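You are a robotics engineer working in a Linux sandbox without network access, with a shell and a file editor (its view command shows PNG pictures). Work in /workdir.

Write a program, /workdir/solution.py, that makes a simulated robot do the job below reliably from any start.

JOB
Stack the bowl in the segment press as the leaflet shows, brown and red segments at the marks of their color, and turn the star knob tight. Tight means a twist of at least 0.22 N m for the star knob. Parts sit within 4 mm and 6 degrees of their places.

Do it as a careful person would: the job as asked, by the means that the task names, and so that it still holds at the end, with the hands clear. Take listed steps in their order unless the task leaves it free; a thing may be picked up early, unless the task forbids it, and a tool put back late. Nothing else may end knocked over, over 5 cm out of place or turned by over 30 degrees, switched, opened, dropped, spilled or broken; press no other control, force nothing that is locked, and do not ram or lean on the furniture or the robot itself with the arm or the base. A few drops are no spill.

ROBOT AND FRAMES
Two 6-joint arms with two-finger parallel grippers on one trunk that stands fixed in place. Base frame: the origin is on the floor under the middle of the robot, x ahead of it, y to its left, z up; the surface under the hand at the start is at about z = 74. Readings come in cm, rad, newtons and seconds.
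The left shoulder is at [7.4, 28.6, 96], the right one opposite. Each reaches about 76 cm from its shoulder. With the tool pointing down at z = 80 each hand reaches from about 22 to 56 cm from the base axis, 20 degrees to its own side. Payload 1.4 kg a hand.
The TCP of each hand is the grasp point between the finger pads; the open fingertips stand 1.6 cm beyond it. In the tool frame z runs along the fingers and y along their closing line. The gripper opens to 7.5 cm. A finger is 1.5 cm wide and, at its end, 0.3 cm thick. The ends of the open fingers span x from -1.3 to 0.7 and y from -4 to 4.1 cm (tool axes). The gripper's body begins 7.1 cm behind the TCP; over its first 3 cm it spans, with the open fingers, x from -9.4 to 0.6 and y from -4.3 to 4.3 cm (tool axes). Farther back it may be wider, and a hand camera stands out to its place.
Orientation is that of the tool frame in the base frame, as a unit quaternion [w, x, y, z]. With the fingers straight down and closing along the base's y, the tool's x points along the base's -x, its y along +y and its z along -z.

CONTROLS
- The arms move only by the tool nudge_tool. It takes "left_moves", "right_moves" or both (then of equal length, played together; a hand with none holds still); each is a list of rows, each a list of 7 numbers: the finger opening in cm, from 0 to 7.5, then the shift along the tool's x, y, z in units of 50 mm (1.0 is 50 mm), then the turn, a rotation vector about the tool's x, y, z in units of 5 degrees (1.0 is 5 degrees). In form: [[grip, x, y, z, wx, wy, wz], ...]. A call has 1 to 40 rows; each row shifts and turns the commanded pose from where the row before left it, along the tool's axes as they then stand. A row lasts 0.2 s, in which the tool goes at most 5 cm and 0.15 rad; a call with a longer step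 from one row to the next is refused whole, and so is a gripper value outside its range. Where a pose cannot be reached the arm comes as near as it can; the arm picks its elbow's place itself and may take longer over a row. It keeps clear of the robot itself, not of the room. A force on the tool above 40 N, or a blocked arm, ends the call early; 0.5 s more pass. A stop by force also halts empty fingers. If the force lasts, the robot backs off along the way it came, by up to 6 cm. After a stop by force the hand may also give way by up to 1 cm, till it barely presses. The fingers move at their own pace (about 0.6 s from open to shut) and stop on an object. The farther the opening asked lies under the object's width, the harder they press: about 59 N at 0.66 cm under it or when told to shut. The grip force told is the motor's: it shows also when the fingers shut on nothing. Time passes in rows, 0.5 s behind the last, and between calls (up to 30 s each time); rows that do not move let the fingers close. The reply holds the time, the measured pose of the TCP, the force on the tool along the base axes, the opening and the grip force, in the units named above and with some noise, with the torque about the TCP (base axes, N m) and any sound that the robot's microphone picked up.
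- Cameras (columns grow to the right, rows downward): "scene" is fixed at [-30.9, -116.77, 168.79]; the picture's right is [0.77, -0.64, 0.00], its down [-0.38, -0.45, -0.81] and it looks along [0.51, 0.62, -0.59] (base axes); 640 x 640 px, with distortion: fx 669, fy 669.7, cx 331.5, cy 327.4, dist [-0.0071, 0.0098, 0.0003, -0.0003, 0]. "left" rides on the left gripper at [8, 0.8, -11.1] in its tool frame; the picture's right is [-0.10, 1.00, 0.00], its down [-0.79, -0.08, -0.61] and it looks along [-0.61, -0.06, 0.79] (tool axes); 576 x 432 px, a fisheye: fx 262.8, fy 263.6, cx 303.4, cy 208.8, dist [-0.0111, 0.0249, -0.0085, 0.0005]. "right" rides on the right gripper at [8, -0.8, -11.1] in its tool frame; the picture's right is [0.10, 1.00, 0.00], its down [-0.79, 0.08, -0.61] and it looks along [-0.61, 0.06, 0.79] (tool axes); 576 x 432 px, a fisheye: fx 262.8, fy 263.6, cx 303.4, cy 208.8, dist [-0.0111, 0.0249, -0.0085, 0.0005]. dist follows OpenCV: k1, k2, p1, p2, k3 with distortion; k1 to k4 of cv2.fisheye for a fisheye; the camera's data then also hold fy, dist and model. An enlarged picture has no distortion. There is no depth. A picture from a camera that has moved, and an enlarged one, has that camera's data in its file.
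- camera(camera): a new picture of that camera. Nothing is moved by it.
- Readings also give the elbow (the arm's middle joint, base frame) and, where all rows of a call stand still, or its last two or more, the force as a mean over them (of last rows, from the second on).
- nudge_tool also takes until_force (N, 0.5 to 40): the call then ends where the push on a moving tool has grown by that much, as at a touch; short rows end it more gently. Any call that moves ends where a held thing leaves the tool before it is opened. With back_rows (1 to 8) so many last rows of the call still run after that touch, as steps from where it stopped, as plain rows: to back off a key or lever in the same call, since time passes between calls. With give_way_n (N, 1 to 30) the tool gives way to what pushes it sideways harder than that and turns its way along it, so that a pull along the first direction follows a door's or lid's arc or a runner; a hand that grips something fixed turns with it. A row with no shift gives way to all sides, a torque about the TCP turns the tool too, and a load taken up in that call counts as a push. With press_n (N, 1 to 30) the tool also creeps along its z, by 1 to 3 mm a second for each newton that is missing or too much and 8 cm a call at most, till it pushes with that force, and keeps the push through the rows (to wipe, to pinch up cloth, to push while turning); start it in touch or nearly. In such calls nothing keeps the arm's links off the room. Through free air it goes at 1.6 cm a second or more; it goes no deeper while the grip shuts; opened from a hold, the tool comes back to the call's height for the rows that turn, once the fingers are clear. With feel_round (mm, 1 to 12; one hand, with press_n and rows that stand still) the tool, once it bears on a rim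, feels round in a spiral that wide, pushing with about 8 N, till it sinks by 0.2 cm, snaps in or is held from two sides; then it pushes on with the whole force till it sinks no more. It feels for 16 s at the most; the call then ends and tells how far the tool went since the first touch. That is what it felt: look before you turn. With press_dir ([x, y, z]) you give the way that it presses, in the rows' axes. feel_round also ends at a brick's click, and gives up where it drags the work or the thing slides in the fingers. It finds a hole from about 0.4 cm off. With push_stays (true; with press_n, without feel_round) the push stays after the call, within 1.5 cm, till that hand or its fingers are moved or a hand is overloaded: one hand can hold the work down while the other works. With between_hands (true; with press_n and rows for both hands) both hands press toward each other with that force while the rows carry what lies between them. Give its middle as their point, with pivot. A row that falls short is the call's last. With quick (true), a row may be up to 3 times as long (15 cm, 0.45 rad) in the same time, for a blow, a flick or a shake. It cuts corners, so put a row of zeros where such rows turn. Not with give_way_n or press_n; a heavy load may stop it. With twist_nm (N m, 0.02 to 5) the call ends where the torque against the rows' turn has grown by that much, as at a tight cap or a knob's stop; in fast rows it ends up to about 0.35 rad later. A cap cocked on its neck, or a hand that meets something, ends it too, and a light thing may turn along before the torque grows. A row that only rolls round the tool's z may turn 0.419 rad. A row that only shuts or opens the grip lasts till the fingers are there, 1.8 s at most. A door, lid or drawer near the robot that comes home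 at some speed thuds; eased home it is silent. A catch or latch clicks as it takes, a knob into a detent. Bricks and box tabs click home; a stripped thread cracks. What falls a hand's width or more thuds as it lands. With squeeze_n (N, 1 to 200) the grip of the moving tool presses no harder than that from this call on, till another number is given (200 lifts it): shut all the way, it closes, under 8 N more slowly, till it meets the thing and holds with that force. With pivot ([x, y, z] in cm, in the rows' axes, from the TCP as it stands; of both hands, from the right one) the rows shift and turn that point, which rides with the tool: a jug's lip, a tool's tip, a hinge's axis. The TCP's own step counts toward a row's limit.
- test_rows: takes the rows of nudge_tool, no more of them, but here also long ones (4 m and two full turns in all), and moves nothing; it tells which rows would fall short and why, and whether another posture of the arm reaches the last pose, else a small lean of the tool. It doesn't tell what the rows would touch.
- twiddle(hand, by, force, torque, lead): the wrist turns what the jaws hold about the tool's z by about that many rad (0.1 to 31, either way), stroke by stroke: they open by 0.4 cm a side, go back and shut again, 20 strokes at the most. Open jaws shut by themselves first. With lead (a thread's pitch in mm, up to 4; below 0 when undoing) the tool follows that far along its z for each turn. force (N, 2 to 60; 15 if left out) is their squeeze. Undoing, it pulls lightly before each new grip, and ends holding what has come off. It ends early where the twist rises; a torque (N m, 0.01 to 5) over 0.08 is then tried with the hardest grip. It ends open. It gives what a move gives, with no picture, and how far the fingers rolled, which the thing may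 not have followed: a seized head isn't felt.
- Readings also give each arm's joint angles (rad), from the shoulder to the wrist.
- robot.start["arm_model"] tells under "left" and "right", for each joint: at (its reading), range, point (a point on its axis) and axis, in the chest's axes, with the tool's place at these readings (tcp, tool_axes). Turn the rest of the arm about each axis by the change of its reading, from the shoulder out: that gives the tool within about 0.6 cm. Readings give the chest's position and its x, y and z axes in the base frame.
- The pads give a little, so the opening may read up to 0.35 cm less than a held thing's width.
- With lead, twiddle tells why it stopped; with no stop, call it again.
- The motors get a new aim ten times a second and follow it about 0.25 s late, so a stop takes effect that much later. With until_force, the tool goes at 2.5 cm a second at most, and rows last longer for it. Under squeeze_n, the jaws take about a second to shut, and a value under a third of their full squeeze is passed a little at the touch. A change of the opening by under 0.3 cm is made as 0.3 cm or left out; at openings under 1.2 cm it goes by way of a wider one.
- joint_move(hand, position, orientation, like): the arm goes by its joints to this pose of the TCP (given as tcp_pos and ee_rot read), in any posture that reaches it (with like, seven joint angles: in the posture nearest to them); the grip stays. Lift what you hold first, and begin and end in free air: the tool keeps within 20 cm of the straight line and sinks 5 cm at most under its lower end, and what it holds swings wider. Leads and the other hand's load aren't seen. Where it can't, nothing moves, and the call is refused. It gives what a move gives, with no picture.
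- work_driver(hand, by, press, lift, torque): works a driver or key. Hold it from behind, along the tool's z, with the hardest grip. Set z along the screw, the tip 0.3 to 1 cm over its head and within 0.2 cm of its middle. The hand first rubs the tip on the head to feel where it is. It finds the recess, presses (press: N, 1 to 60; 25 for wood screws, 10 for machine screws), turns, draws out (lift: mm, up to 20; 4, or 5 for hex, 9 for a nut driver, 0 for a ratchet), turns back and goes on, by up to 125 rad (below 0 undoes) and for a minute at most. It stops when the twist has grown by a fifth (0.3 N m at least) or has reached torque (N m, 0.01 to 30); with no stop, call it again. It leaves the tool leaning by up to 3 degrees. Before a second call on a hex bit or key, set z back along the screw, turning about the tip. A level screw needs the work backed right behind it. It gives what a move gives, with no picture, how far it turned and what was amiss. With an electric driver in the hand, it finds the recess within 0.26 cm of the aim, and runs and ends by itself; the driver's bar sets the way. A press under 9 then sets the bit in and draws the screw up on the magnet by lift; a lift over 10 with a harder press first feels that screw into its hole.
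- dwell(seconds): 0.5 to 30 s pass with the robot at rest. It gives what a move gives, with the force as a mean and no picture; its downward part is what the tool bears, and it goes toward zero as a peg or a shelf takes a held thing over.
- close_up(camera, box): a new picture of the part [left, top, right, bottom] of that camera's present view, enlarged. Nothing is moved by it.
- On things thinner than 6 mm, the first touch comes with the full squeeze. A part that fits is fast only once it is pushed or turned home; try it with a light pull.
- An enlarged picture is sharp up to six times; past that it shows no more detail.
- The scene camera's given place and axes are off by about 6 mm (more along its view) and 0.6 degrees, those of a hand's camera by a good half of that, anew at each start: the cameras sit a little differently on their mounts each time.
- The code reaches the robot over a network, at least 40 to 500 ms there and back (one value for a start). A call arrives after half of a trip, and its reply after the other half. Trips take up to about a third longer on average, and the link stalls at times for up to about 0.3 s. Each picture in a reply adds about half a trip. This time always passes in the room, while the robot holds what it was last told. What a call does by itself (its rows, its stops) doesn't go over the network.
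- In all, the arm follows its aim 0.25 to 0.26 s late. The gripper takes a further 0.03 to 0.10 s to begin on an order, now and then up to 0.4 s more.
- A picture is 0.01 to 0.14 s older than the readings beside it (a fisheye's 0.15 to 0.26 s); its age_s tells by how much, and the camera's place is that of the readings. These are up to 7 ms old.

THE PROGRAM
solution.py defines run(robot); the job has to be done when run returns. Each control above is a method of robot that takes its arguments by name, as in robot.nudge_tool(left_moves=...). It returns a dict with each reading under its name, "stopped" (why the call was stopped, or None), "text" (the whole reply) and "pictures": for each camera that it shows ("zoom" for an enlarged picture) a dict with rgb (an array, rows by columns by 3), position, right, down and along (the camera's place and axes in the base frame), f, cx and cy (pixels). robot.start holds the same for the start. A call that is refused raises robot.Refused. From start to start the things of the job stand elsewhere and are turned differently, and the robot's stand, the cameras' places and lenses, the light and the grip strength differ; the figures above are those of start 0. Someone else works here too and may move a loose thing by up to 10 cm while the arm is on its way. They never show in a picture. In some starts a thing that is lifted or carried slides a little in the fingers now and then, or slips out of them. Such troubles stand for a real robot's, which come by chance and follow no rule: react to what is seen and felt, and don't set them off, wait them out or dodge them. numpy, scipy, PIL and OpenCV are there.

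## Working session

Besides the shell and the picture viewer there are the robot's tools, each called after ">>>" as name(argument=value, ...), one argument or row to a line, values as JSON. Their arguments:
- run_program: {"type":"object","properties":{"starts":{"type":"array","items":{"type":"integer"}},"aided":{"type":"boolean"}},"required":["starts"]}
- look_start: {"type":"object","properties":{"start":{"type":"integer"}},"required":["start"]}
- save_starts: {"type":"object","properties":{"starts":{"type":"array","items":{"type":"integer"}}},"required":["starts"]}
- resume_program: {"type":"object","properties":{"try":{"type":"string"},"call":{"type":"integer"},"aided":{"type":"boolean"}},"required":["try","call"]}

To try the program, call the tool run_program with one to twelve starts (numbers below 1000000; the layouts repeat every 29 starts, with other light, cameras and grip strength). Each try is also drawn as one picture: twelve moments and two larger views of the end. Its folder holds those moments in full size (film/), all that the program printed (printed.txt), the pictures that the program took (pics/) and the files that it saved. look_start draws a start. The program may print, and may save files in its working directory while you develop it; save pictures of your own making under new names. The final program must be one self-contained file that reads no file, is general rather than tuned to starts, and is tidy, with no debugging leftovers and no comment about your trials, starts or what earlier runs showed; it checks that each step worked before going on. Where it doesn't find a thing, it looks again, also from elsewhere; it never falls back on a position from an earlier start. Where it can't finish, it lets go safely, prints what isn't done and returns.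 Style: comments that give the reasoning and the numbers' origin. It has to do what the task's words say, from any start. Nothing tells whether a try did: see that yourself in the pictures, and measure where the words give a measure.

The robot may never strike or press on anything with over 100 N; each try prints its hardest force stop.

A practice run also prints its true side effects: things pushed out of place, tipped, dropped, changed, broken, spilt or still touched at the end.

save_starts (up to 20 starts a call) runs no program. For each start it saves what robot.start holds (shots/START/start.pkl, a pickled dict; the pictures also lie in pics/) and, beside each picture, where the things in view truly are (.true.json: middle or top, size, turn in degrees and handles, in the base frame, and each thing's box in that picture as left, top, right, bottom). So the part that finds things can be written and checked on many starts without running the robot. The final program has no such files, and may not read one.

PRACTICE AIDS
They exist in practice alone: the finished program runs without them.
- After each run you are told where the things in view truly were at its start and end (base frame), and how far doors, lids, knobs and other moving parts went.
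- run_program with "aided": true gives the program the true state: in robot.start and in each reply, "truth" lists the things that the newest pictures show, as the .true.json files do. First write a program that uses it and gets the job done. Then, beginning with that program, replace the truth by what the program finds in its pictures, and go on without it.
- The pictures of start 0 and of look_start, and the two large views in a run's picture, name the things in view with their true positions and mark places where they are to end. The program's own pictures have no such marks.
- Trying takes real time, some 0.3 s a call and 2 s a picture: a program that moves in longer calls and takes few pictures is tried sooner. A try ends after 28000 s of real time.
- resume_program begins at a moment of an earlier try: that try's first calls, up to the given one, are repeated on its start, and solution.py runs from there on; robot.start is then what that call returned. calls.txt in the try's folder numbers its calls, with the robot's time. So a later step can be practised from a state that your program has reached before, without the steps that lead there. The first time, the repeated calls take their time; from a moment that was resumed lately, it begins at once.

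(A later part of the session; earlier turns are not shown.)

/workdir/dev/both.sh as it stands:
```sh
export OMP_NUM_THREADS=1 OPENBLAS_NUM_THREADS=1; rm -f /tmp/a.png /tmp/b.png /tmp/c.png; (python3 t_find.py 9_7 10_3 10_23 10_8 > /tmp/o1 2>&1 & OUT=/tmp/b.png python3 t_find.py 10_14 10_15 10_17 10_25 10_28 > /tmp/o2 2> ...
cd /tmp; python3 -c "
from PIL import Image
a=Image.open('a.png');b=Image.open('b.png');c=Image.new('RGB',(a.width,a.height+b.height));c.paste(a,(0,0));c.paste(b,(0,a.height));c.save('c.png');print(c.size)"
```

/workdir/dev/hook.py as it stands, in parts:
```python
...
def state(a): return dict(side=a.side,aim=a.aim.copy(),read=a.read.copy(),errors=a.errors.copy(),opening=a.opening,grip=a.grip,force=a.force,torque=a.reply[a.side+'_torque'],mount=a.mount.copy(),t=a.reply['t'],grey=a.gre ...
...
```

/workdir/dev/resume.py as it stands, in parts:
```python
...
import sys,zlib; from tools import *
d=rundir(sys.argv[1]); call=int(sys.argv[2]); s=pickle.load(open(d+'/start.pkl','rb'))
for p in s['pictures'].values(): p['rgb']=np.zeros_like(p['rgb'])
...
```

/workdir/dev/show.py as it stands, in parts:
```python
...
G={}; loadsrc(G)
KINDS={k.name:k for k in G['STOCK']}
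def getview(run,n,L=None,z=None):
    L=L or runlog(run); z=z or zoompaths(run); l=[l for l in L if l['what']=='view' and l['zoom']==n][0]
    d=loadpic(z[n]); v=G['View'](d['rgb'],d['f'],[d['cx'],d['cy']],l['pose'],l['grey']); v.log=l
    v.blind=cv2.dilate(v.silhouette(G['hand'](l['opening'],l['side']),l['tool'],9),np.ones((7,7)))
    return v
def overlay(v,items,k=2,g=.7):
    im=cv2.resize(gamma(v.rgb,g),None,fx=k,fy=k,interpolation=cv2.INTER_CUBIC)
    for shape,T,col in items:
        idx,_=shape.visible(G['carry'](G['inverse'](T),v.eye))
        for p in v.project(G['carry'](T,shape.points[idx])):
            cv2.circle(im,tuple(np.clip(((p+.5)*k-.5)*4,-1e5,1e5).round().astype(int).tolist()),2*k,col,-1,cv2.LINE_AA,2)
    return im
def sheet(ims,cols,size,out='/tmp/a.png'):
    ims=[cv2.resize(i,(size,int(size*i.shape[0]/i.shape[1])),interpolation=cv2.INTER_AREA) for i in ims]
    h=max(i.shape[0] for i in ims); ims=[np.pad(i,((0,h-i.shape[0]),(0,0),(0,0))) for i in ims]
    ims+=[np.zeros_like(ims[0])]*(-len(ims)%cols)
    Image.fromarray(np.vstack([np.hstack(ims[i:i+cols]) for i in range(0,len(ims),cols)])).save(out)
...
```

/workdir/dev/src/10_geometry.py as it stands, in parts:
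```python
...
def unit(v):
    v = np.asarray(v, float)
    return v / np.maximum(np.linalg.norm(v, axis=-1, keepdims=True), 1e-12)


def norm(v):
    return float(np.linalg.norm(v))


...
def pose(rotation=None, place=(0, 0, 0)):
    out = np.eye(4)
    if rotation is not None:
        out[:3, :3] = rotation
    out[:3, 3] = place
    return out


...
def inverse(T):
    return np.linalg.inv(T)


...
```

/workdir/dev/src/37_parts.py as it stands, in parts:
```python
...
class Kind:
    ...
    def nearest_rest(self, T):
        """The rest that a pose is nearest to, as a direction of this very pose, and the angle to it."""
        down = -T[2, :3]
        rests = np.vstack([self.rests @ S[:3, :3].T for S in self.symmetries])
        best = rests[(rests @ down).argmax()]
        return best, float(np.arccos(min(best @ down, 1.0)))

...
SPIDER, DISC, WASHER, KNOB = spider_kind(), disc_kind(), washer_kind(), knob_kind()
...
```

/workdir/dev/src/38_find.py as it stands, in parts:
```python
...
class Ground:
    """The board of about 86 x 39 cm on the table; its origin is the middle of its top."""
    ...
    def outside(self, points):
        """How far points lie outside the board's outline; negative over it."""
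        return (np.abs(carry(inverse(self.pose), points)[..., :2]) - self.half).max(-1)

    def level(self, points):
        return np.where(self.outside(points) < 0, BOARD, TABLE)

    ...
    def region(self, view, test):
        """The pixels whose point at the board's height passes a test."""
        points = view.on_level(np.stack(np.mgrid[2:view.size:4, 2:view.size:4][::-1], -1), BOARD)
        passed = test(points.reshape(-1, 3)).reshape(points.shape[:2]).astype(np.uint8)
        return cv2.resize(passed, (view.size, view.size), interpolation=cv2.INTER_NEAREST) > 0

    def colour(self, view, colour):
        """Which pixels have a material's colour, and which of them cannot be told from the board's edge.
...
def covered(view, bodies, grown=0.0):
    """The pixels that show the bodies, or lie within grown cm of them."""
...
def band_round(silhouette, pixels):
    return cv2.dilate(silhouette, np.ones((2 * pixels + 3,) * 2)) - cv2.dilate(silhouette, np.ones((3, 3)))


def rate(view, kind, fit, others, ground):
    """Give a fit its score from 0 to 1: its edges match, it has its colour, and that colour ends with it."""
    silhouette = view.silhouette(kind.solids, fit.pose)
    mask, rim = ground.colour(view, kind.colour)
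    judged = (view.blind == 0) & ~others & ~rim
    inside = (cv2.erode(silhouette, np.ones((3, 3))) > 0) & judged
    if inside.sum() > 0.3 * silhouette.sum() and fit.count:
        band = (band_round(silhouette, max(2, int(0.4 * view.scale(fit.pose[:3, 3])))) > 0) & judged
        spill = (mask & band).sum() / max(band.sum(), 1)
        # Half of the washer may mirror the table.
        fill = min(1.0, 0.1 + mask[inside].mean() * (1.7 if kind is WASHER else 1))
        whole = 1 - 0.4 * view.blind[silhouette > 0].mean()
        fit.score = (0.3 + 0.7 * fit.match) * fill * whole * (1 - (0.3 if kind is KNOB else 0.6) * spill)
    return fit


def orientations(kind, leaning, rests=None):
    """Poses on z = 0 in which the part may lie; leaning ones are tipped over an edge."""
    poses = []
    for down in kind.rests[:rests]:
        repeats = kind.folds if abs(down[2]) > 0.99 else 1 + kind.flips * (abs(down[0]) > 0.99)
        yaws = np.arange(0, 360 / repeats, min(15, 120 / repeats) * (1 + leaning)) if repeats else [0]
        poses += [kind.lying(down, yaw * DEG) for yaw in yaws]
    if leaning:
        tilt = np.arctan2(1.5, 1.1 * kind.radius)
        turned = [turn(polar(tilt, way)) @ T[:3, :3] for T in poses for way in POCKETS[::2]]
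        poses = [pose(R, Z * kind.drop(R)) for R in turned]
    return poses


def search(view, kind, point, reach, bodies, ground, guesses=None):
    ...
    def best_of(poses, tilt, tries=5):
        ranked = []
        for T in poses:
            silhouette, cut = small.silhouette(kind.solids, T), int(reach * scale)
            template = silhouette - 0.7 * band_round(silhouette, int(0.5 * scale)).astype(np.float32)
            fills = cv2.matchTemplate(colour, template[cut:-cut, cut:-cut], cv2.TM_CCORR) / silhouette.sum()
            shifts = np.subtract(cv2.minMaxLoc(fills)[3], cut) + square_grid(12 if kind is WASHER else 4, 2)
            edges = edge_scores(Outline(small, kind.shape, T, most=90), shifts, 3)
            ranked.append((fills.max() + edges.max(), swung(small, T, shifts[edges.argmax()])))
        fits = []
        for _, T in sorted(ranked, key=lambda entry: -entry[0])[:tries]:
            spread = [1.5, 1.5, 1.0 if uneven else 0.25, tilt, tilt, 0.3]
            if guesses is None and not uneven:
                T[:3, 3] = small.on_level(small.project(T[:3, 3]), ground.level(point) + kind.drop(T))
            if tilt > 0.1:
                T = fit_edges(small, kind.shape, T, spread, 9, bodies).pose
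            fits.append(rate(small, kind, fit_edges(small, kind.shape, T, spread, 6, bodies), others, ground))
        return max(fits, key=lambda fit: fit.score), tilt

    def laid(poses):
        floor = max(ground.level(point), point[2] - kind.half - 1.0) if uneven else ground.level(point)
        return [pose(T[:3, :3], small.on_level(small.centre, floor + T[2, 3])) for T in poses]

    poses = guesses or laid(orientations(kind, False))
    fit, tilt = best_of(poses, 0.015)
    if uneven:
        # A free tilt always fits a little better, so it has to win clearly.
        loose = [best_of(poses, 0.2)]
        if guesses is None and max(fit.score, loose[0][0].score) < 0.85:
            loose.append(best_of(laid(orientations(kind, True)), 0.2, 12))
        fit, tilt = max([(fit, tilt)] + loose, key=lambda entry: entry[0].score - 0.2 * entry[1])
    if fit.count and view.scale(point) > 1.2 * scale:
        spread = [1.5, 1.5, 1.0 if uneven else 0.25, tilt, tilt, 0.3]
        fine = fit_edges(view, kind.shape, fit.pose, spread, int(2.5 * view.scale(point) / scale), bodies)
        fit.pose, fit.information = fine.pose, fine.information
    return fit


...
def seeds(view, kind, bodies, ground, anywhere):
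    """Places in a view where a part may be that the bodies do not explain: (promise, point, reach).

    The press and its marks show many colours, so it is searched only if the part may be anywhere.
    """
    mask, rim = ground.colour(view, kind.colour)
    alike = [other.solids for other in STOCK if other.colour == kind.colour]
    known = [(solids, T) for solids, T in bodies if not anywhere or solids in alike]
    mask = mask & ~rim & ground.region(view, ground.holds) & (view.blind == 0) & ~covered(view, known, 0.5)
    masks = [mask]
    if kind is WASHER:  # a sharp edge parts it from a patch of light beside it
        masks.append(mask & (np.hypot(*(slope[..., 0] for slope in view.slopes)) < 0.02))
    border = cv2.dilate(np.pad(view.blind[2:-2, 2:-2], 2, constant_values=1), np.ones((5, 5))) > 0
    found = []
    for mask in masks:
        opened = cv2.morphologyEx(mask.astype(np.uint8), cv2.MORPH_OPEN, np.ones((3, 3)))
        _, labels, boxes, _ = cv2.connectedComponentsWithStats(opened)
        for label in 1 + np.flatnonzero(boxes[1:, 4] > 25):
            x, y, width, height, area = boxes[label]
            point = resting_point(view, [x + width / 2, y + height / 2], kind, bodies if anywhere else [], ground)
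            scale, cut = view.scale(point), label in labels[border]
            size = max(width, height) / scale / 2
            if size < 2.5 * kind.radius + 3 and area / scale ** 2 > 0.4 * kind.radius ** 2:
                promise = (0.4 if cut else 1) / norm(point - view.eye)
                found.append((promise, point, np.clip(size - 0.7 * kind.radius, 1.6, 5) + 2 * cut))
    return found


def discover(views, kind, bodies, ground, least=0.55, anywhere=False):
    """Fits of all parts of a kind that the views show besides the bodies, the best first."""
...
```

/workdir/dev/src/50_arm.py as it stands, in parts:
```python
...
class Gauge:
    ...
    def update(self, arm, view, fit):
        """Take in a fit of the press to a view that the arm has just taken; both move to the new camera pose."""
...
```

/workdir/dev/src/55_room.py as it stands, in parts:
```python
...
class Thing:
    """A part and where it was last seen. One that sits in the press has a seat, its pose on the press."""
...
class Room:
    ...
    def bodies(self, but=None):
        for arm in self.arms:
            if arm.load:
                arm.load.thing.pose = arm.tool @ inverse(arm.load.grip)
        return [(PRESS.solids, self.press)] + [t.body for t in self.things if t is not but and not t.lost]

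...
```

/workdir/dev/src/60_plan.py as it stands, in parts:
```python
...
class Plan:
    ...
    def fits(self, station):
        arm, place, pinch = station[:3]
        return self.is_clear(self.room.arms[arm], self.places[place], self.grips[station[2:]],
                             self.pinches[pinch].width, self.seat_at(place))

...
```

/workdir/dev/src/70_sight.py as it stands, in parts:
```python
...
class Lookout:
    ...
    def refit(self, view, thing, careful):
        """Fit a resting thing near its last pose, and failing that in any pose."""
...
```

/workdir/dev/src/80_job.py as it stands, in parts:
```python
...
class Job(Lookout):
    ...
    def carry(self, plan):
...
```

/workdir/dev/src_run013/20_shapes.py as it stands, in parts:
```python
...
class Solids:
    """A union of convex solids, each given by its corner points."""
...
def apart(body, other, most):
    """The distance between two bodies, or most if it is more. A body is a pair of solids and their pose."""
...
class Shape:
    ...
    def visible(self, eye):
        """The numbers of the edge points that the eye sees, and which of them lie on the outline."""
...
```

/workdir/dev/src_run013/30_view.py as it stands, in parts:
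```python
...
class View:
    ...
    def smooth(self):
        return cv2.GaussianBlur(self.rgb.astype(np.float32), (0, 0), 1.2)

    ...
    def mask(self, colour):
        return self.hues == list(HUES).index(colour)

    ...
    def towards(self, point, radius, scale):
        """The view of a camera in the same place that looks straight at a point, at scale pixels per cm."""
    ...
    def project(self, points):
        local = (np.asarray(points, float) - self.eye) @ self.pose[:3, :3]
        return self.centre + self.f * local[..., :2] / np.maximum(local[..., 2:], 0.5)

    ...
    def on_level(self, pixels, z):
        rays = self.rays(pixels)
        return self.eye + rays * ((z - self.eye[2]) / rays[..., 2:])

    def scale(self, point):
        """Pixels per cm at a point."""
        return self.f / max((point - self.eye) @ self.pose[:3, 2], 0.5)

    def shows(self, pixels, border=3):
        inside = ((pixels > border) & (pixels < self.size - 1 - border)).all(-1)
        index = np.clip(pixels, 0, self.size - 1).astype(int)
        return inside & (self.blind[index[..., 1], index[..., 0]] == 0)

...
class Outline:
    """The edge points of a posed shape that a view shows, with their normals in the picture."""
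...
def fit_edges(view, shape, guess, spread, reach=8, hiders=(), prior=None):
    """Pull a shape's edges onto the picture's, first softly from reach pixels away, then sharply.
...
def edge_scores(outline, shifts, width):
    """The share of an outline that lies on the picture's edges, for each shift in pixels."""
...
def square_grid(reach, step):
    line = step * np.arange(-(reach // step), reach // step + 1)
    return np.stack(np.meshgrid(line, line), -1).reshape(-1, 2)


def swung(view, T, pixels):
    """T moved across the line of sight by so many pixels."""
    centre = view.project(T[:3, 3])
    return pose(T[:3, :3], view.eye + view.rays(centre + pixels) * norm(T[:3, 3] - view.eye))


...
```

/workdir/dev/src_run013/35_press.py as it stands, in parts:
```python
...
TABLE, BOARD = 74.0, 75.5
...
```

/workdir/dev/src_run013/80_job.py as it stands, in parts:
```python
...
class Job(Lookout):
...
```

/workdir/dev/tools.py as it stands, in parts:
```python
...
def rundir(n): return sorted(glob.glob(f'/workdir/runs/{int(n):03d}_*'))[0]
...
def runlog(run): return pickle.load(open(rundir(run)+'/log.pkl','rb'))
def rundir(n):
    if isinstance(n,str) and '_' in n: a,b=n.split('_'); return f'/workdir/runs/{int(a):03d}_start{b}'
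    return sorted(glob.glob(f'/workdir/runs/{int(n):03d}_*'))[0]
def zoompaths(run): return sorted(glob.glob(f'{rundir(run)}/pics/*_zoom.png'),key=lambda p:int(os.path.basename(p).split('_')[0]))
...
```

View /tmp/a.png

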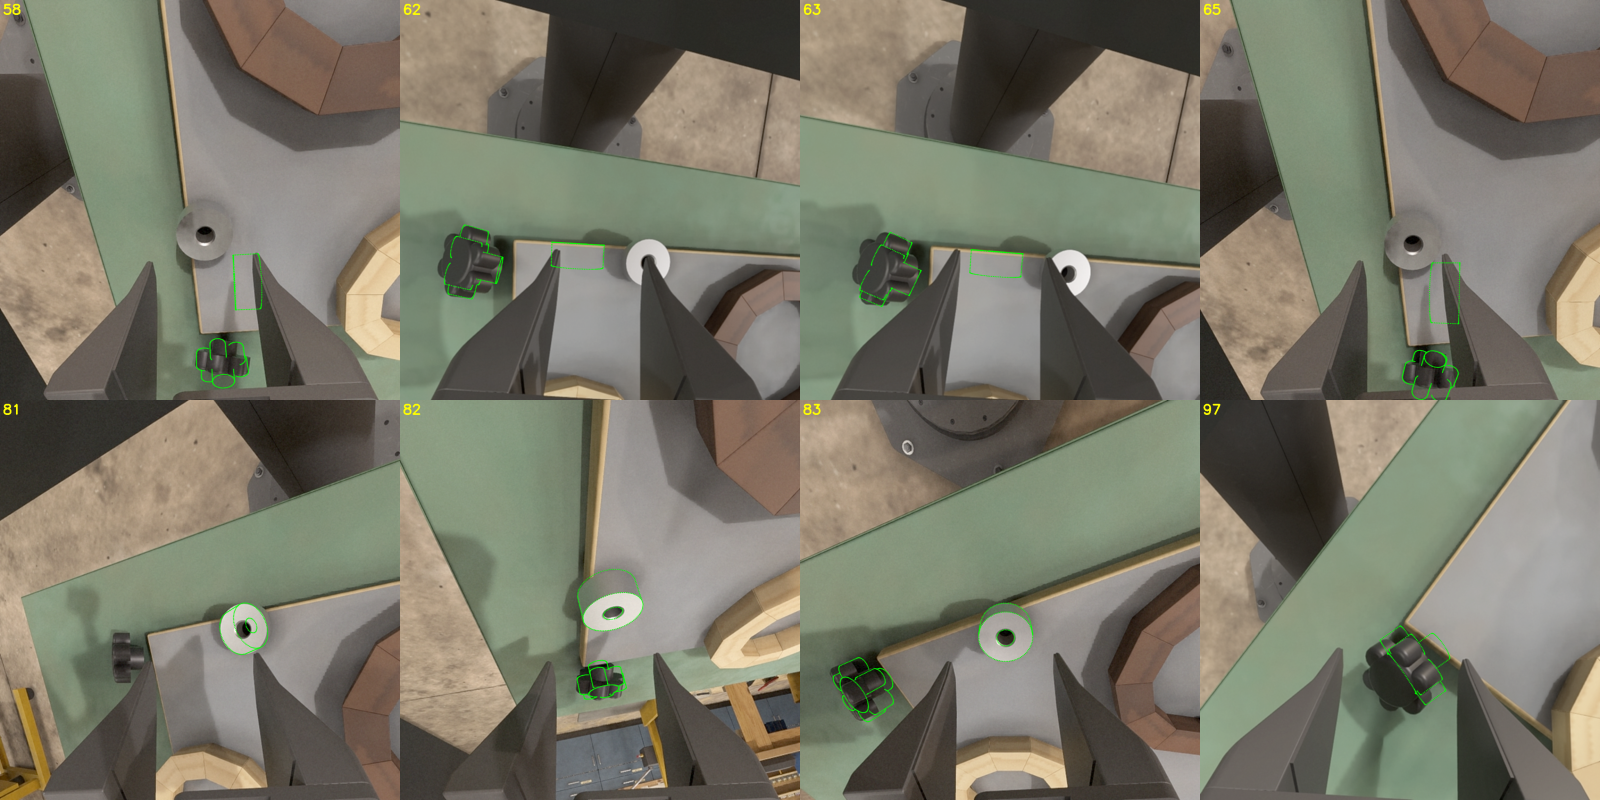

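```bash
cd /workdir/dev; python3 - <<'EOF'
def sub(path, old, new, count=1):
    s=open(path).read(); assert old in s, (path, old); open(path,'w').write(s.replace(old,new,count))
P='src/38_find.py'
sub(P,'''def rate(view, kind, fit, others, ground):
    """Give a fit its score from 0 to 1: its edges match, it has its colour, and that colour ends with it."""
''','''def rate(view, kind, fit, others, ground, bodies):
    """Give a fit its score from 0 to 1: its edges match, it has its colour, that colour ends with it, and it is
    borne by something. The washer mirrors its surroundings, so it is judged mostly by its edges."""
''')
sub(P,'''        # Half of the washer may mirror the table.
        fill = min(1.0, 0.1 + mask[inside].mean() * (1.7 if kind is WASHER else 1))
        whole = 1 - 0.4 * view.blind[silhouette > 0].mean()
        fit.score = (0.3 + 0.7 * fit.match) * fill * whole * (1 - (0.3 if kind is KNOB else 0.6) * spill)
    return fit
''','''        fill = min(1.0, 0.1 + mask[inside].mean())
        if kind is WASHER:
            plain = (view.mask("grey") | view.mask("green"))[inside].mean()
            fit.score = fit.match * min(1.0, 0.2 + plain) * min(1.0, 0.85 + 0.3 * fill)
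        else:
            fit.score = (0.3 + 0.7 * fit.match) * fill * (1 - (0.3 if kind is KNOB else 0.6) * spill)
        corners = carry(fit.pose, kind.solids.points)
        air = min([(corners[:, 2] - ground.level(corners)).min()] + [apart((kind.solids, fit.pose), body, 3)
                                                                     for body in bodies])
        fit.score *= (1 - 0.4 * view.blind[silhouette > 0].mean()) * np.interp(air, [0.7, 2.0], [1, 0.5])
    return fit
''')
sub(P,'''            shifts = np.subtract(cv2.minMaxLoc(fills)[3], cut) + square_grid(12 if kind is WASHER else 4, 2)
            edges = edge_scores(Outline(small, kind.shape, T, most=90), shifts, 3)
            ranked.append((fills.max() + edges.max(), swung(small, T, shifts[edges.argmax()])))
''','''            shifts = np.subtract(cv2.minMaxLoc(fills)[3], cut) + square_grid(4, 2)
            shifts = square_grid(cut, 2) if kind is WASHER else shifts
            scores = edge_scores(Outline(small, kind.shape, T, most=90), shifts, 3)
            scores += 0.15 * fills[tuple((shifts + cut).T[::-1])] if kind is WASHER else fills.max()
            ranked.append((scores.max(), swung(small, T, shifts[scores.argmax()])))
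''')
sub(P,"fits.append(rate(small, kind, fit_edges(small, kind.shape, T, spread, 6, bodies), others, ground))","fit = fit_edges(small, kind.shape, T, spread, 6, bodies)\n            fits.append(rate(small, kind, fit, others, ground, bodies))")
sub(P,'''    mask = mask & ~rim & ground.region(view, ground.holds) & (view.blind == 0) & ~covered(view, known, 0.5)
    masks = [mask]
    if kind is WASHER:  # a sharp edge parts it from a patch of light beside it
        masks.append(mask & (np.hypot(*(slope[..., 0] for slope in view.slopes)) < 0.02))
''','''    free = ground.region(view, ground.holds) & (view.blind == 0) & ~covered(view, known, 0.5)
    masks = [mask & ~rim & free]
    if kind is WASHER:  # a sharp edge parts it from a patch of light beside it, and its hole is a dark spot
        masks.append(masks[0] & (np.hypot(*(slope[..., 0] for slope in view.slopes)) < 0.02))
        value, cm = view.smooth[..., 1], view.scale(view.on_level(np.full(2, view.size / 2), BOARD))
        kernel = cv2.getStructuringElement(cv2.MORPH_ELLIPSE, (int(np.clip(1.8 * cm, 9, 61)),) * 2)
        spots = (value < 0.45 * cv2.morphologyEx(value, cv2.MORPH_CLOSE, kernel)) & view.mask("grey") & free
        masks.append(cv2.dilate(cv2.morphologyEx(spots.astype(np.uint8), cv2.MORPH_OPEN, np.ones((3, 3))), kernel) > 0)
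''')
EOF
cat > offline.py <<'EOF'
"""job,L=world('13_9',call): a Job with the state saved at (or before) that call; getview(run,n) for its pictures"""
from show import *
globals().update(G)
class Fake:
    Refused=Exception
    def __init__(s,start): s.start=start
def say(*a): pass
G['say']=say; G['MM']=[10,10,10,57,57,57]; G['notefit']=lambda *a,**k:None
def states(run): return sorted(int(os.path.basename(p)[6:-4]) for p in glob.glob(rundir(run)+'/state_*.pkl'))
def world(run,call=10**9):
    c=max(s for s in states(run) if s<=call); d=pickle.load(open(f'{rundir(run)}/state_{c}.pkl','rb'))
    job=Job(Fake(pickle.load(open(rundir(run)+'/start.pkl','rb')))); room=job.room; seats=[s for step in job.steps for s in step]
    for a,s in zip(job.arms,d['arms']): a.__dict__.update(s)
    job.gauge.state[:]=d['gauge'][0]; job.gauge.covariance=d['gauge'][1]; room.press=d['press']
    room.ground=g=Ground.__new__(Ground); g.__dict__.update(d['ground']); g.field=Solids(g.field); g.solids=Solids(g.solids)
    for s in d['things']:
        t=Thing(KINDS[s['kind']],None); t.__dict__.update({k:v for k,v in s.items() if k not in('kind','at')}); room.things.append(t)
        for i in s['at']:
            if len(seats)>i and seats[i].kind is t.kind: seats[i].thing=t
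    return job
def tilt_of(T): return round(float(np.degrees(np.arccos(min(1,abs(T[2,2]))))))
def closeup(v,kind,T,label,r=None):
    s=v.towards(T[:3,3],r or 1.6*kind.radius,100/(r or 1.6*kind.radius)); im=overlay(s,[(kind.shape,T,(0,255,0))],1,.7); cv2.putText(im,label,(3,14),0,.45,(255,255,0),1); return im
EOF
cat > t_wash.py <<'EOF'
"""every view of the given runs that shows the resting washer/knob: refit + discover"""
from offline import *
import time
ims=[]; name=sys.argv[1]
for run in sys.argv[2:]:
    job=world(run,states(run)[0]); L=runlog(run); z=zoompaths(run); th=[t for t in job.room.things if name in t.kind.name][0]; kind=th.kind
    last=min([l['zoom'] for l in L if l['what']=='fit' and l['tag']=='held' and l['kind']==kind.name]+[999]); line=''
    for l in L:
        if l['what']=='view' and l['zoom']<last and l['zoom']>20 and th.pose is not None:
            v=getview(run,l['zoom'],L,z); o=Outline(v,kind.shape,th.pose,job.room.bodies(th),9999)
            if len(o)<.7*len(kind.shape.visible(carry(inverse(th.pose),v.eye))[0]) or norm(v.eye-th.pose[:3,3])>45 or not v.shows(v.project(th.pose[:3,3])): continue
            t=time.time(); f=job.refit(v,th,True); D=discover([v],kind,job.room.bodies(th),job.room.ground,.5)
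            line+=f"\n  z{l['zoom']} d{norm(v.eye-th.pose[:3,3]):.0f} {f.score:.2f} t{tilt_of(f.pose)} {(f.pose-th.pose)[:3,3].round(1)} | "+' '.join(f"{d.score:.2f}t{tilt_of(d.pose)}@{norm((d.pose-th.pose)[:3,3]):.1f}" for d in D)+f' {time.time()-t:.1f}s'
            ims.append(closeup(v,kind,f.pose,f"{run} z{l['zoom']} {f.score:.2f}"))
    print(run,th.pose[:3,3],tilt_of(th.pose),line)
sheet(ims[:40],10,160)
EOF
export OMP_NUM_THREADS=1; time python3 t_wash.py washer 13_9 13_5 13_1 12_11
```

```text
13_9 [27.954 -1.67  76.153] 1 
  z58 d19 0.60 t49 [-0.2 -0.3  0.4] | 0.64t85@4.8 0.59t88@6.1 0.59t49@0.5 2.4s
  z59 d33 0.82 t1 [-0.4 -0.1  0. ] | 0.94t63@1.7 1.2s
  z61 d36 0.81 t1 [-0.7 -0.  -0.2] | 0.80t0@0.7 0.6s
  z62 d23 0.81 t21 [-0.5  0.7 -0.7] | 0.78t87@8.6 0.62t0@0.6 2.5s
  z64 d31 0.98 t4 [-0.1  0.1 -0.4] | 0.98t4@0.4 0.9s
  z65 d19 0.57 t26 [-0.3 -0.3 -0.4] | 0.54t1@0.6 0.51t90@4.9 2.1s
  z66 d32 0.80 t1 [-0.3 -0.3  0.1] | 0.99t23@1.1 0.6s
  z67 d34 0.81 t1 [-0.5 -0.1  0.1] | 0.81t0@0.5 0.51t90@11.5 0.7s
  z68 d34 0.86 t1 [ 0.1  0.1 -0.2] | 0.86t1@0.2 0.7s
  z73 d43 0.86 t1 [0.1 0.1 0.2] | 0.86t1@0.2 0.3s
  z80 d42 0.86 t1 [ 0.1 -0.1 -0.3] | 0.86t1@0.3 0.57t44@18.3 1.4s
  z81 d23 0.96 t22 [-0.3 -0.1  0.1] | 0.94t18@0.2 0.59t87@6.4 1.0s
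  z82 d18 0.78 t1 [-0.1  0.1  0.4] | 0.77t1@0.4 0.50t89@15.4 0.7s
  z83 d20 0.84 t1 [0.  0.3 0.4] | 0.84t1@0.5 1.5s
13_5 [ 28.305 -54.491  76.353] 0 
  z45 d18 0.72 t0 [-0.2  0.3  0.1] | 0.71t0@0.4 0.62t85@10.4 2.0s
13_1 [ 27.984 -51.67   76.653] 1 
  z44 d19 0.80 t1 [ 0.2  0.  -0.1] | 0.81t1@0.3 0.53t43@15.6 1.4s
12_11 [ 31.434 -52.875  76.381] 0 
real	0m23.168s
user	0m22.628s
sys	0m0.412s
```

View /tmp/a.png

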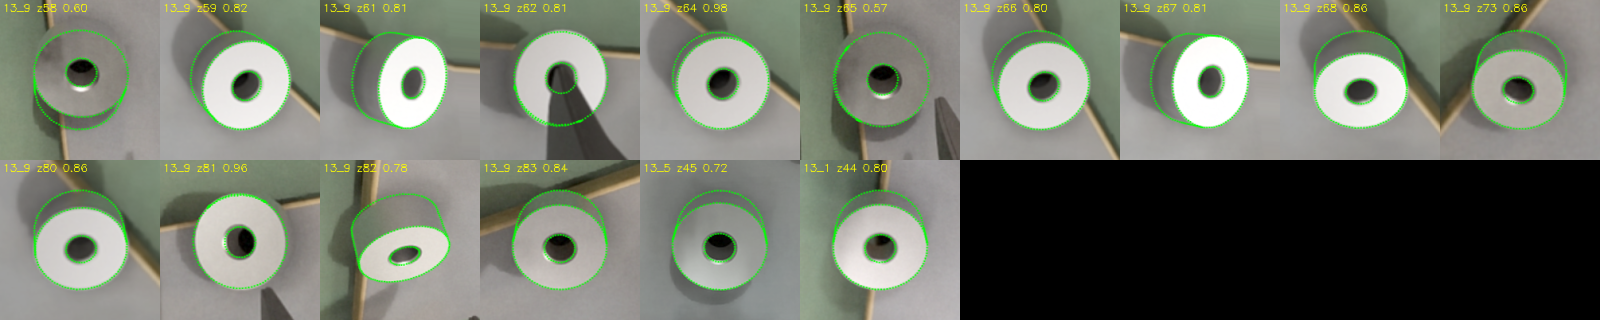

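```bash
cd /workdir/dev; sed -i 's|            ims.append(closeup(v,kind,f.pose,f"{run} z{l\[.zoom.\]} {f.score:.2f}"))|            ims+=[closeup(v,kind,d.pose,f"{run} z{l[chr(122)+chr(111)*2+chr(109)]} {d.score:.2f} m{d.match:.2f}") for d in D if norm((d.pose-th.pose)[:3,3])>3] if os.environ.get("FALSE") else [closeup(v,kind,f.pose,f"{run} z{v.number} {f.score:.2f}")]|' t_wash.py; sed -i 's/; v.log=l$/; v.log=l; v.number=n/' show.py; export OMP_NUM_THREADS=1; FALSE=1 python3 t_wash.py washer 13_9 13_5 13_1 >/dev/null; cp /tmp/a.png /tmp/d.png; bash both.sh | sed 's/|[^|]*seg[^|]*//g; s/|[^|]*\(walnut\|maple\|padauk\|spider\|base\)[^|]*//g' | grep -v trim;  python3 -c "
from PIL import Image
a=Image.open('/tmp/d.png');b=Image.open('/tmp/c.png');c=Image.new('RGB',(max(a.width,b.width),a.height+b.height));c.paste(a,(0,0));c.paste(b,(0,a.height));c.save('/tmp/c.png');print(c.size)"
```

```text
 | star kno 6.9s 0.81 | washer 4.5s 0.80t86 EXTRA0.58t89
 | star kno 8.4s 0.81t89 | washer 3.7s 0.68t47
 | star kno 8.4s 0.77 | washer 3.0s 0.73t90 EXTRA0.63t88 EXTRA0.62t90
 | star kno 3.6s 0.64 | washer 6.2s 0.81 EXTRA0.58t59 EXTRA0.56t89
 | star kno 5.1s 0.82 | washer 3.5s 0.87 EXTRA0.74t54
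 | star kno 5.2s 0.72t47 | washer 4.4s 0.79 EXTRA0.58t89 EXTRA0.58t89
 | star kno 4.7s 0.79 | washer 3.1s 0.69t58 EXTRA0.69t89
 | star kno 6.5s 0.83 | washer 3.6s 0.98t22 EXTRA0.56t89
 | star kno 9.5s 0.83 | washer 3.5s 0.82 EXTRA0.58t90 EXTRA0.58t88
(1620, 720)
(1620, 880)
```

View /tmp/c.png

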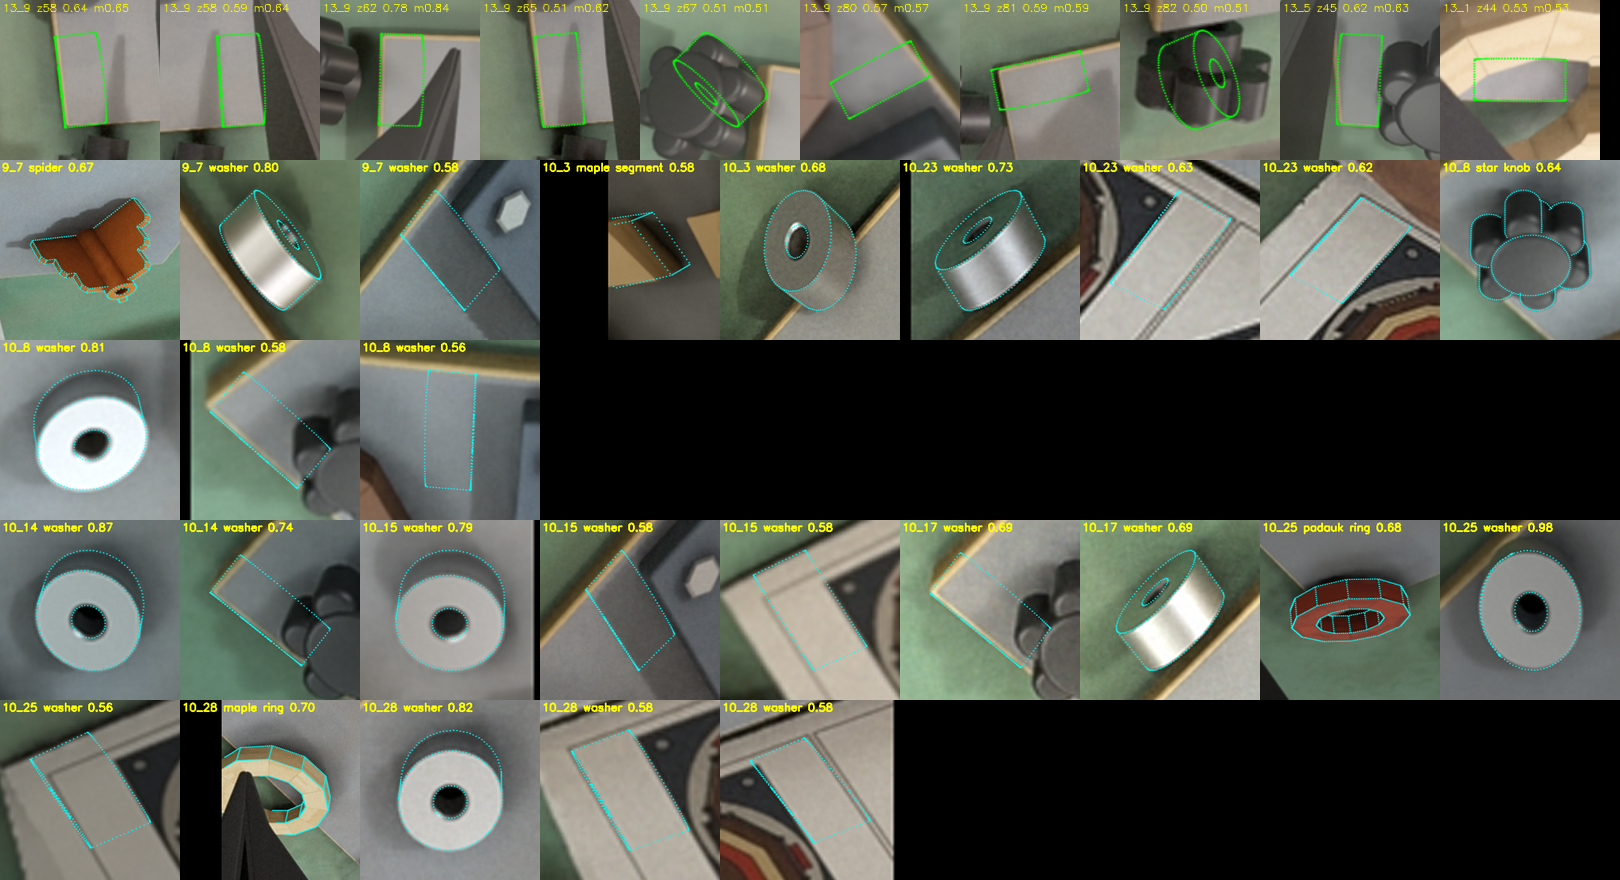

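```bash
cd /workdir/dev; python3 - <<'EOF'
def sub(path, old, new, count=1):
    s=open(path).read(); assert old in s, (path, old); open(path,'w').write(s.replace(old,new,count))
P='src/38_find.py'
s=open(P).read(); i=s.index("def rate("); j=s.index("def orientations(")
s=s[:i]+'''def stability(kind, T, ground, bodies):
    """From 0.4 to 1, how well a pose could last: the part is borne, and if it leans, something props it."""
    corners = carry(T, kind.solids.points)
    from_bodies = min([apart((kind.solids, T), body, 3) for body in bodies], default=3)
    air = min((corners[:, 2] - ground.level(corners)).min(), from_bodies)
    # Leaning on the board's edge, its middle is beside the board.
    propped = from_bodies < 0.5 or -0.6 < ground.outside(T[:3, 3]) < kind.radius + 0.5
    lean = 0 if propped else kind.nearest_rest(T)[1]
    return np.interp(air, [0.7, 2.0], [1, 0.55]) * np.interp(lean, [0.08, 0.25], [1, 0.72])


def rate(view, kind, fit, others, ground):
    """A fit's score from 0 to 1: its edges match, it has its colour, and that colour ends with it."""
    silhouette = view.silhouette(kind.solids, fit.pose)
    mask, rim = ground.colour(view, kind.colour)
    judged = (view.blind == 0) & ~others & ~rim
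    inside = (cv2.erode(silhouette, np.ones((3, 3))) > 0) & judged
    if inside.sum() <= 0.3 * silhouette.sum() or not fit.count:
        return 0.0
    fill, whole = min(1.0, 0.1 + mask[inside].mean()), 1 - 0.4 * view.blind[silhouette > 0].mean()
    if kind is WASHER:  # it mirrors its surroundings, and seen edge-on it is like any corner of the board
        plain = (view.mask("grey") | view.mask("green"))[inside].mean()
        facing = abs(unit(view.eye - fit.pose[:3, 3]) @ fit.pose[:3, 2])
        return whole * fit.match * min(1, 0.2 + plain) * min(1, 0.85 + 0.3 * fill) * min(1, 0.55 + 1.3 * facing)
    band = (band_round(silhouette, max(2, int(0.4 * view.scale(fit.pose[:3, 3])))) > 0) & judged
    spill = (mask & band).sum() / max(band.sum(), 1)
    return whole * (0.3 + 0.7 * fit.match) * fill * (1 - (0.3 if kind is KNOB else 0.6) * spill)


'''+s[j:]
open(P,'w').write(s)
sub(P,"            fits.append(rate(small, kind, fit, others, ground, bodies))","            fit.score = rate(small, kind, fit, others, ground) * stability(kind, fit.pose, ground, bodies)\n            fits.append(fit)")
sub(P,'''        # A free tilt always fits a little better, so it has to win clearly.
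''','''        # A free tilt always fits better, the more so if it can hide the washer's faint flank.
''')
sub(P,"key=lambda entry: entry[0].score - 0.2 * entry[1])","key=lambda entry: entry[0].score - handicap * entry[1])")
sub(P,"        loose = [best_of(poses, 0.2)]\n","        loose, handicap = [best_of(poses, 0.2)], 0.7 if kind is WASHER else 0.2\n")
EOF
export OMP_NUM_THREADS=1; python3 t_wash.py washer 13_9 13_5 13_1; python3 t_wash.py knob 13_9 | head -50; cp /tmp/a.png /tmp/d.png; bash both.sh | grep -v trim | sed 's/ [0-9.]*s / /g; s/walnut/w/g; s/maple/m/g; s/padauk/p/g';  python3 -c "
from PIL import Image
a=Image.open('/tmp/d.png');b=Image.open('/tmp/c.png');c=Image.new('RGB',(max(a.width,b.width),a.height+b.height));c.paste(a,(0,0));c.paste(b,(0,a.height));c.save('/tmp/c.png');print(c.size)"
```

```text
13_9 [27.954 -1.67  76.153] 1 
  z58 d19 0.56 t0 [-0.1  0.3  0.4] | 0.56t1@0.5 2.3s
  z59 d33 0.82 t1 [-0.4 -0.1  0. ] | 0.81t0@0.4 1.1s
  z61 d36 0.81 t1 [-0.7 -0.  -0.2] | 0.80t0@0.7 0.7s
  z62 d23 0.61 t0 [-0.6  0.1  0.2] | 0.62t0@0.6 2.9s
  z64 d31 0.98 t4 [-0.1  0.1 -0.4] | 0.98t4@0.4 1.0s
  z65 d19 0.53 t1 [-0.2  0.3  0.4] | 0.54t1@0.6 2.3s
  z66 d32 0.80 t1 [-0.3 -0.3  0.1] | 0.80t0@0.4 0.7s
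  z67 d34 0.81 t1 [-0.5 -0.1  0.1] | 0.81t0@0.5 0.8s
  z68 d34 0.86 t1 [ 0.1  0.1 -0.2] | 0.86t1@0.2 0.7s
  z73 d43 0.86 t1 [0.1 0.1 0.2] | 0.86t1@0.2 0.3s
  z80 d42 0.86 t1 [ 0.1 -0.1 -0.3] | 0.86t1@0.3 1.0s
  z81 d23 0.78 t1 [-0.2  0.4  0.7] | 0.77t0@0.8 1.3s
  z82 d18 0.78 t1 [-0.1  0.1  0.4] | 0.77t1@0.4 0.50t89@15.4 0.7s
  z83 d20 0.84 t1 [0.  0.3 0.4] | 0.84t1@0.5 1.6s
13_5 [ 28.305 -54.491  76.353] 0 
  z45 d18 0.72 t0 [-0.2  0.3  0.1] | 0.71t0@0.4 2.3s
13_1 [ 27.984 -51.67   76.653] 1 
  z44 d19 0.80 t1 [ 0.2  0.  -0.1] | 0.81t1@0.3 1.6s
13_9 [ 29.31  -13.813  75.387] 0 
  z58 d27 0.75 t47 [-0.7 -0.8 -0.1] | 0.75t47@0.8 0.6s
  z59 d30 0.78 t47 [-0.6  0.1  0.1] | 0.79t47@0.6 0.6s
  z60 d30 0.77 t47 [-0.1  0.3  0.3] | 0.78t47@0.4 0.4s
  z61 d30 0.82 t47 [-0.9  0.2  0. ] | 0.83t47@0.9 0.8s
  z62 d22 0.73 t47 [-0.7  0.3  0.1] | 0.71t47@0.8 2.4s
  z63 d21 0.77 t47 [-0.6  0.2  0.2] | 0.77t47@0.7 0.7s
  z64 d30 0.79 t47 [-0.4  0.1  0.2] | 0.79t47@0.4 0.7s
  z65 d27 0.64 t47 [-0.7 -0.5  0.1] | 0.63t47@0.8 0.6s
  z66 d30 0.82 t47 [-0.5 -0.   0.2] | 0.81t47@0.6 0.4s
  z67 d30 0.81 t47 [-0.7  0.2  0.1] | 0.79t47@0.7 0.6s
  z68 d30 0.80 t47 [-0.2  0.2  0.2] | 0.81t47@0.3 0.7s
  z78 d42 0.81 t47 [-0.8 -0.1  0. ] | 0.81t47@0.8 1.0s
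  z79 d40 0.76 t47 [-0.2  0.   0.1] | 0.76t47@0.2 0.8s
  z81 d30 0.77 t48 [-0.6  0.2  0.7] | 0.74t48@0.8 0.7s
  z82 d29 0.54 t47 [-0.3 -0.5  0.6] | 0.69t29@1.4 1.4s
  z83 d26 0.50 t47 [-0.2  0.1  0.7] |  0.6s
  z84 d26 0.41 t47 [-0.3  0.1  0.6] |  0.6s
  z96 d30 0.81 t47 [-0.6  0.2  0. ] | 0.81t47@0.7 0.6s
  z97 d18 0.44 t47 [-0.8  0.4  0. ] |  1.2s
  z98 d30 0.77 t47 [-0.5  0.   0.2] | 0.77t47@0.5 0.6s
  z99 d30 0.76 t47 [-0.2  0.2  0.2] | 0.76t47@0.4 0.7s
  z100 d31 0.80 t47 [-0.8  0.1  0.1] | 0.79t47@0.8 0.9s
  z110 d41 0.81 t47 [-0.7 -0.1 -0. ] | 0.80t47@0.7 1.1s
  z111 d40 0.76 t47 [-0.2  0.3  0.1] | 0.76t47@0.4 0.8s
  z113 d19 0.53 t47 [-0.5  0.2  0. ] | 0.53t47@0.6 0.4s
  z114 d30 0.78 t47 [-0.7  0.1  0.1] | 0.77t47@0.7 0.6s
  z115 d30 0.79 t47 [-0.2  0.2  0.2] | 0.79t47@0.4 0.4s
  z116 d31 0.81 t47 [-0.8  0.1  0.1] | 0.81t47@0.8 1.0s
  z117 d19 0.68 t47 [-0.6  0.3  0.9] | 0.67t48@1.1 0.5s
  z118 d29 0.78 t47 [-0.5  0.1  0.1] | 0.78t47@0.6 0.7s
  z119 d31 0.77 t47 [-0.2  0.2  0.3] | 0.77t47@0.4 0.4s
  z120 d30 0.78 t47 [-0.6  0.2  0.1] | 0.78t47@0.6 0.7s
  z130 d41 0.81 t47 [-0.8 -0.   0. ] | 0.81t47@0.8 1.1s
  z131 d40 0.76 t47 [-0.1  0.2  0.1] | 0.76t47@0.2 0.8s
  z133 d19 0.53 t47 [-0.5  0.2  0.1] | 0.53t47@0.5 1.2s
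  z134 d30 0.74 t47 [-0.5 -0.   0.2] | 0.74t47@0.5 0.6s
  z135 d30 0.78 t47 [-0.5  0.2  0.1] | 0.80t47@0.6 0.6s
 | w r 0.92 | m ri 0.90 | p r 0.61t13 | spider 0.67 | base dis 0.91 | m se 0.93 0.91 0.90 0.90 0.88 0.85 | w 0.9s 0.93 0.93 0.89 | p 1.8s 0.92t32 0.77 0.74t89 | star kno 0.81 | washer 0.66t89
 | w r 0.80 | m ri 0.85 | p r 0.79 | spider 0.79 | base dis 0.89 | m se 0.95 0.91 0.90 0.89 0.89 0.89 EXTRA0.58t89[BAD d2.7 t0] | w 1.6s 0.95 0.92 0.91 | p 0.7s 0.95 0.93 0.83 | star kno 0.81t89 | washer 0.68t47
 | w r 0.92 | m ri 0.85 | p r 0.80 | spider 0.86 | base dis 0.92 | m se 0.91 0.90 0.90 0.89 0.85t90 0.83t90 | w 2.2s 0.95 0.93 0.89 | p 1.4s 0.98t34 0.95 0.94 | star kno 0.77 | washer 0.69t90
 | w r 0.91 | m ri 0.84 | p r 0.78 | spider 0.84 | base dis 0.90 | m se 0.93 0.92 0.91 0.91 0.90 0.75 | w 2.0s 0.95 0.95 0.94 | p 0.5s 0.95 0.94 0.94t90 | star kno 0.64 | washer 0.81
 | w r 0.92 | m ri 0.83 | p r 0.80 | spider 0.76 | base dis 0.91 | m se 0.93 0.93t90 0.92 0.92 0.87 0.87 | w 2.0s 0.95 0.95 0.94 | p 0.7s 0.99 0.96 0.95 | star kno 0.82 | washer 0.87
 | w r 0.91 | m ri 0.87 | p r 0.55t15 | spider 0.79 | base dis 0.92 | m se 0.93 0.93 0.92 0.91 0.88 0.84 | w 1.3s 0.93 0.91 0.91 | p 0.9s 0.93 0.93 0.74t90 | star kno 0.72t47 | washer 0.79
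 | w r 0.92 | m ri 0.88 | p r 0.81 | spider 0.74 | base dis 0.90 | m se 0.94t90 0.92 0.92 0.92 0.91 0.91 | w 1.4s 0.95 0.94 0.90 | p 0.6s 0.98t90 0.94 0.91 | star kno 0.79 | washer 0.62t89
 | w r 0.78 | m ri 0.83 | p r 0.57t14 | spider 0.85 | base dis 0.91 | m se 0.95 0.94 0.94 0.94 0.92 0.92 | w 2.2s 0.95 0.94 0.90 | p 0.7s 0.98 0.90t89 0.89 | star kno 0.83 | washer 0.80
 | w r 0.91 | m ri 0.70t11 | p r 0.82 | spider 0.71 | base dis 0.91 | m se 0.93 0.93 0.92 0.92 0.91 0.89t90 | w 3.7s 0.94 0.94 0.92 | p 0.7s 0.95 0.94 0.92 | star kno 0.83 | washer 0.82
(1620, 360)
(1620, 1000)
```

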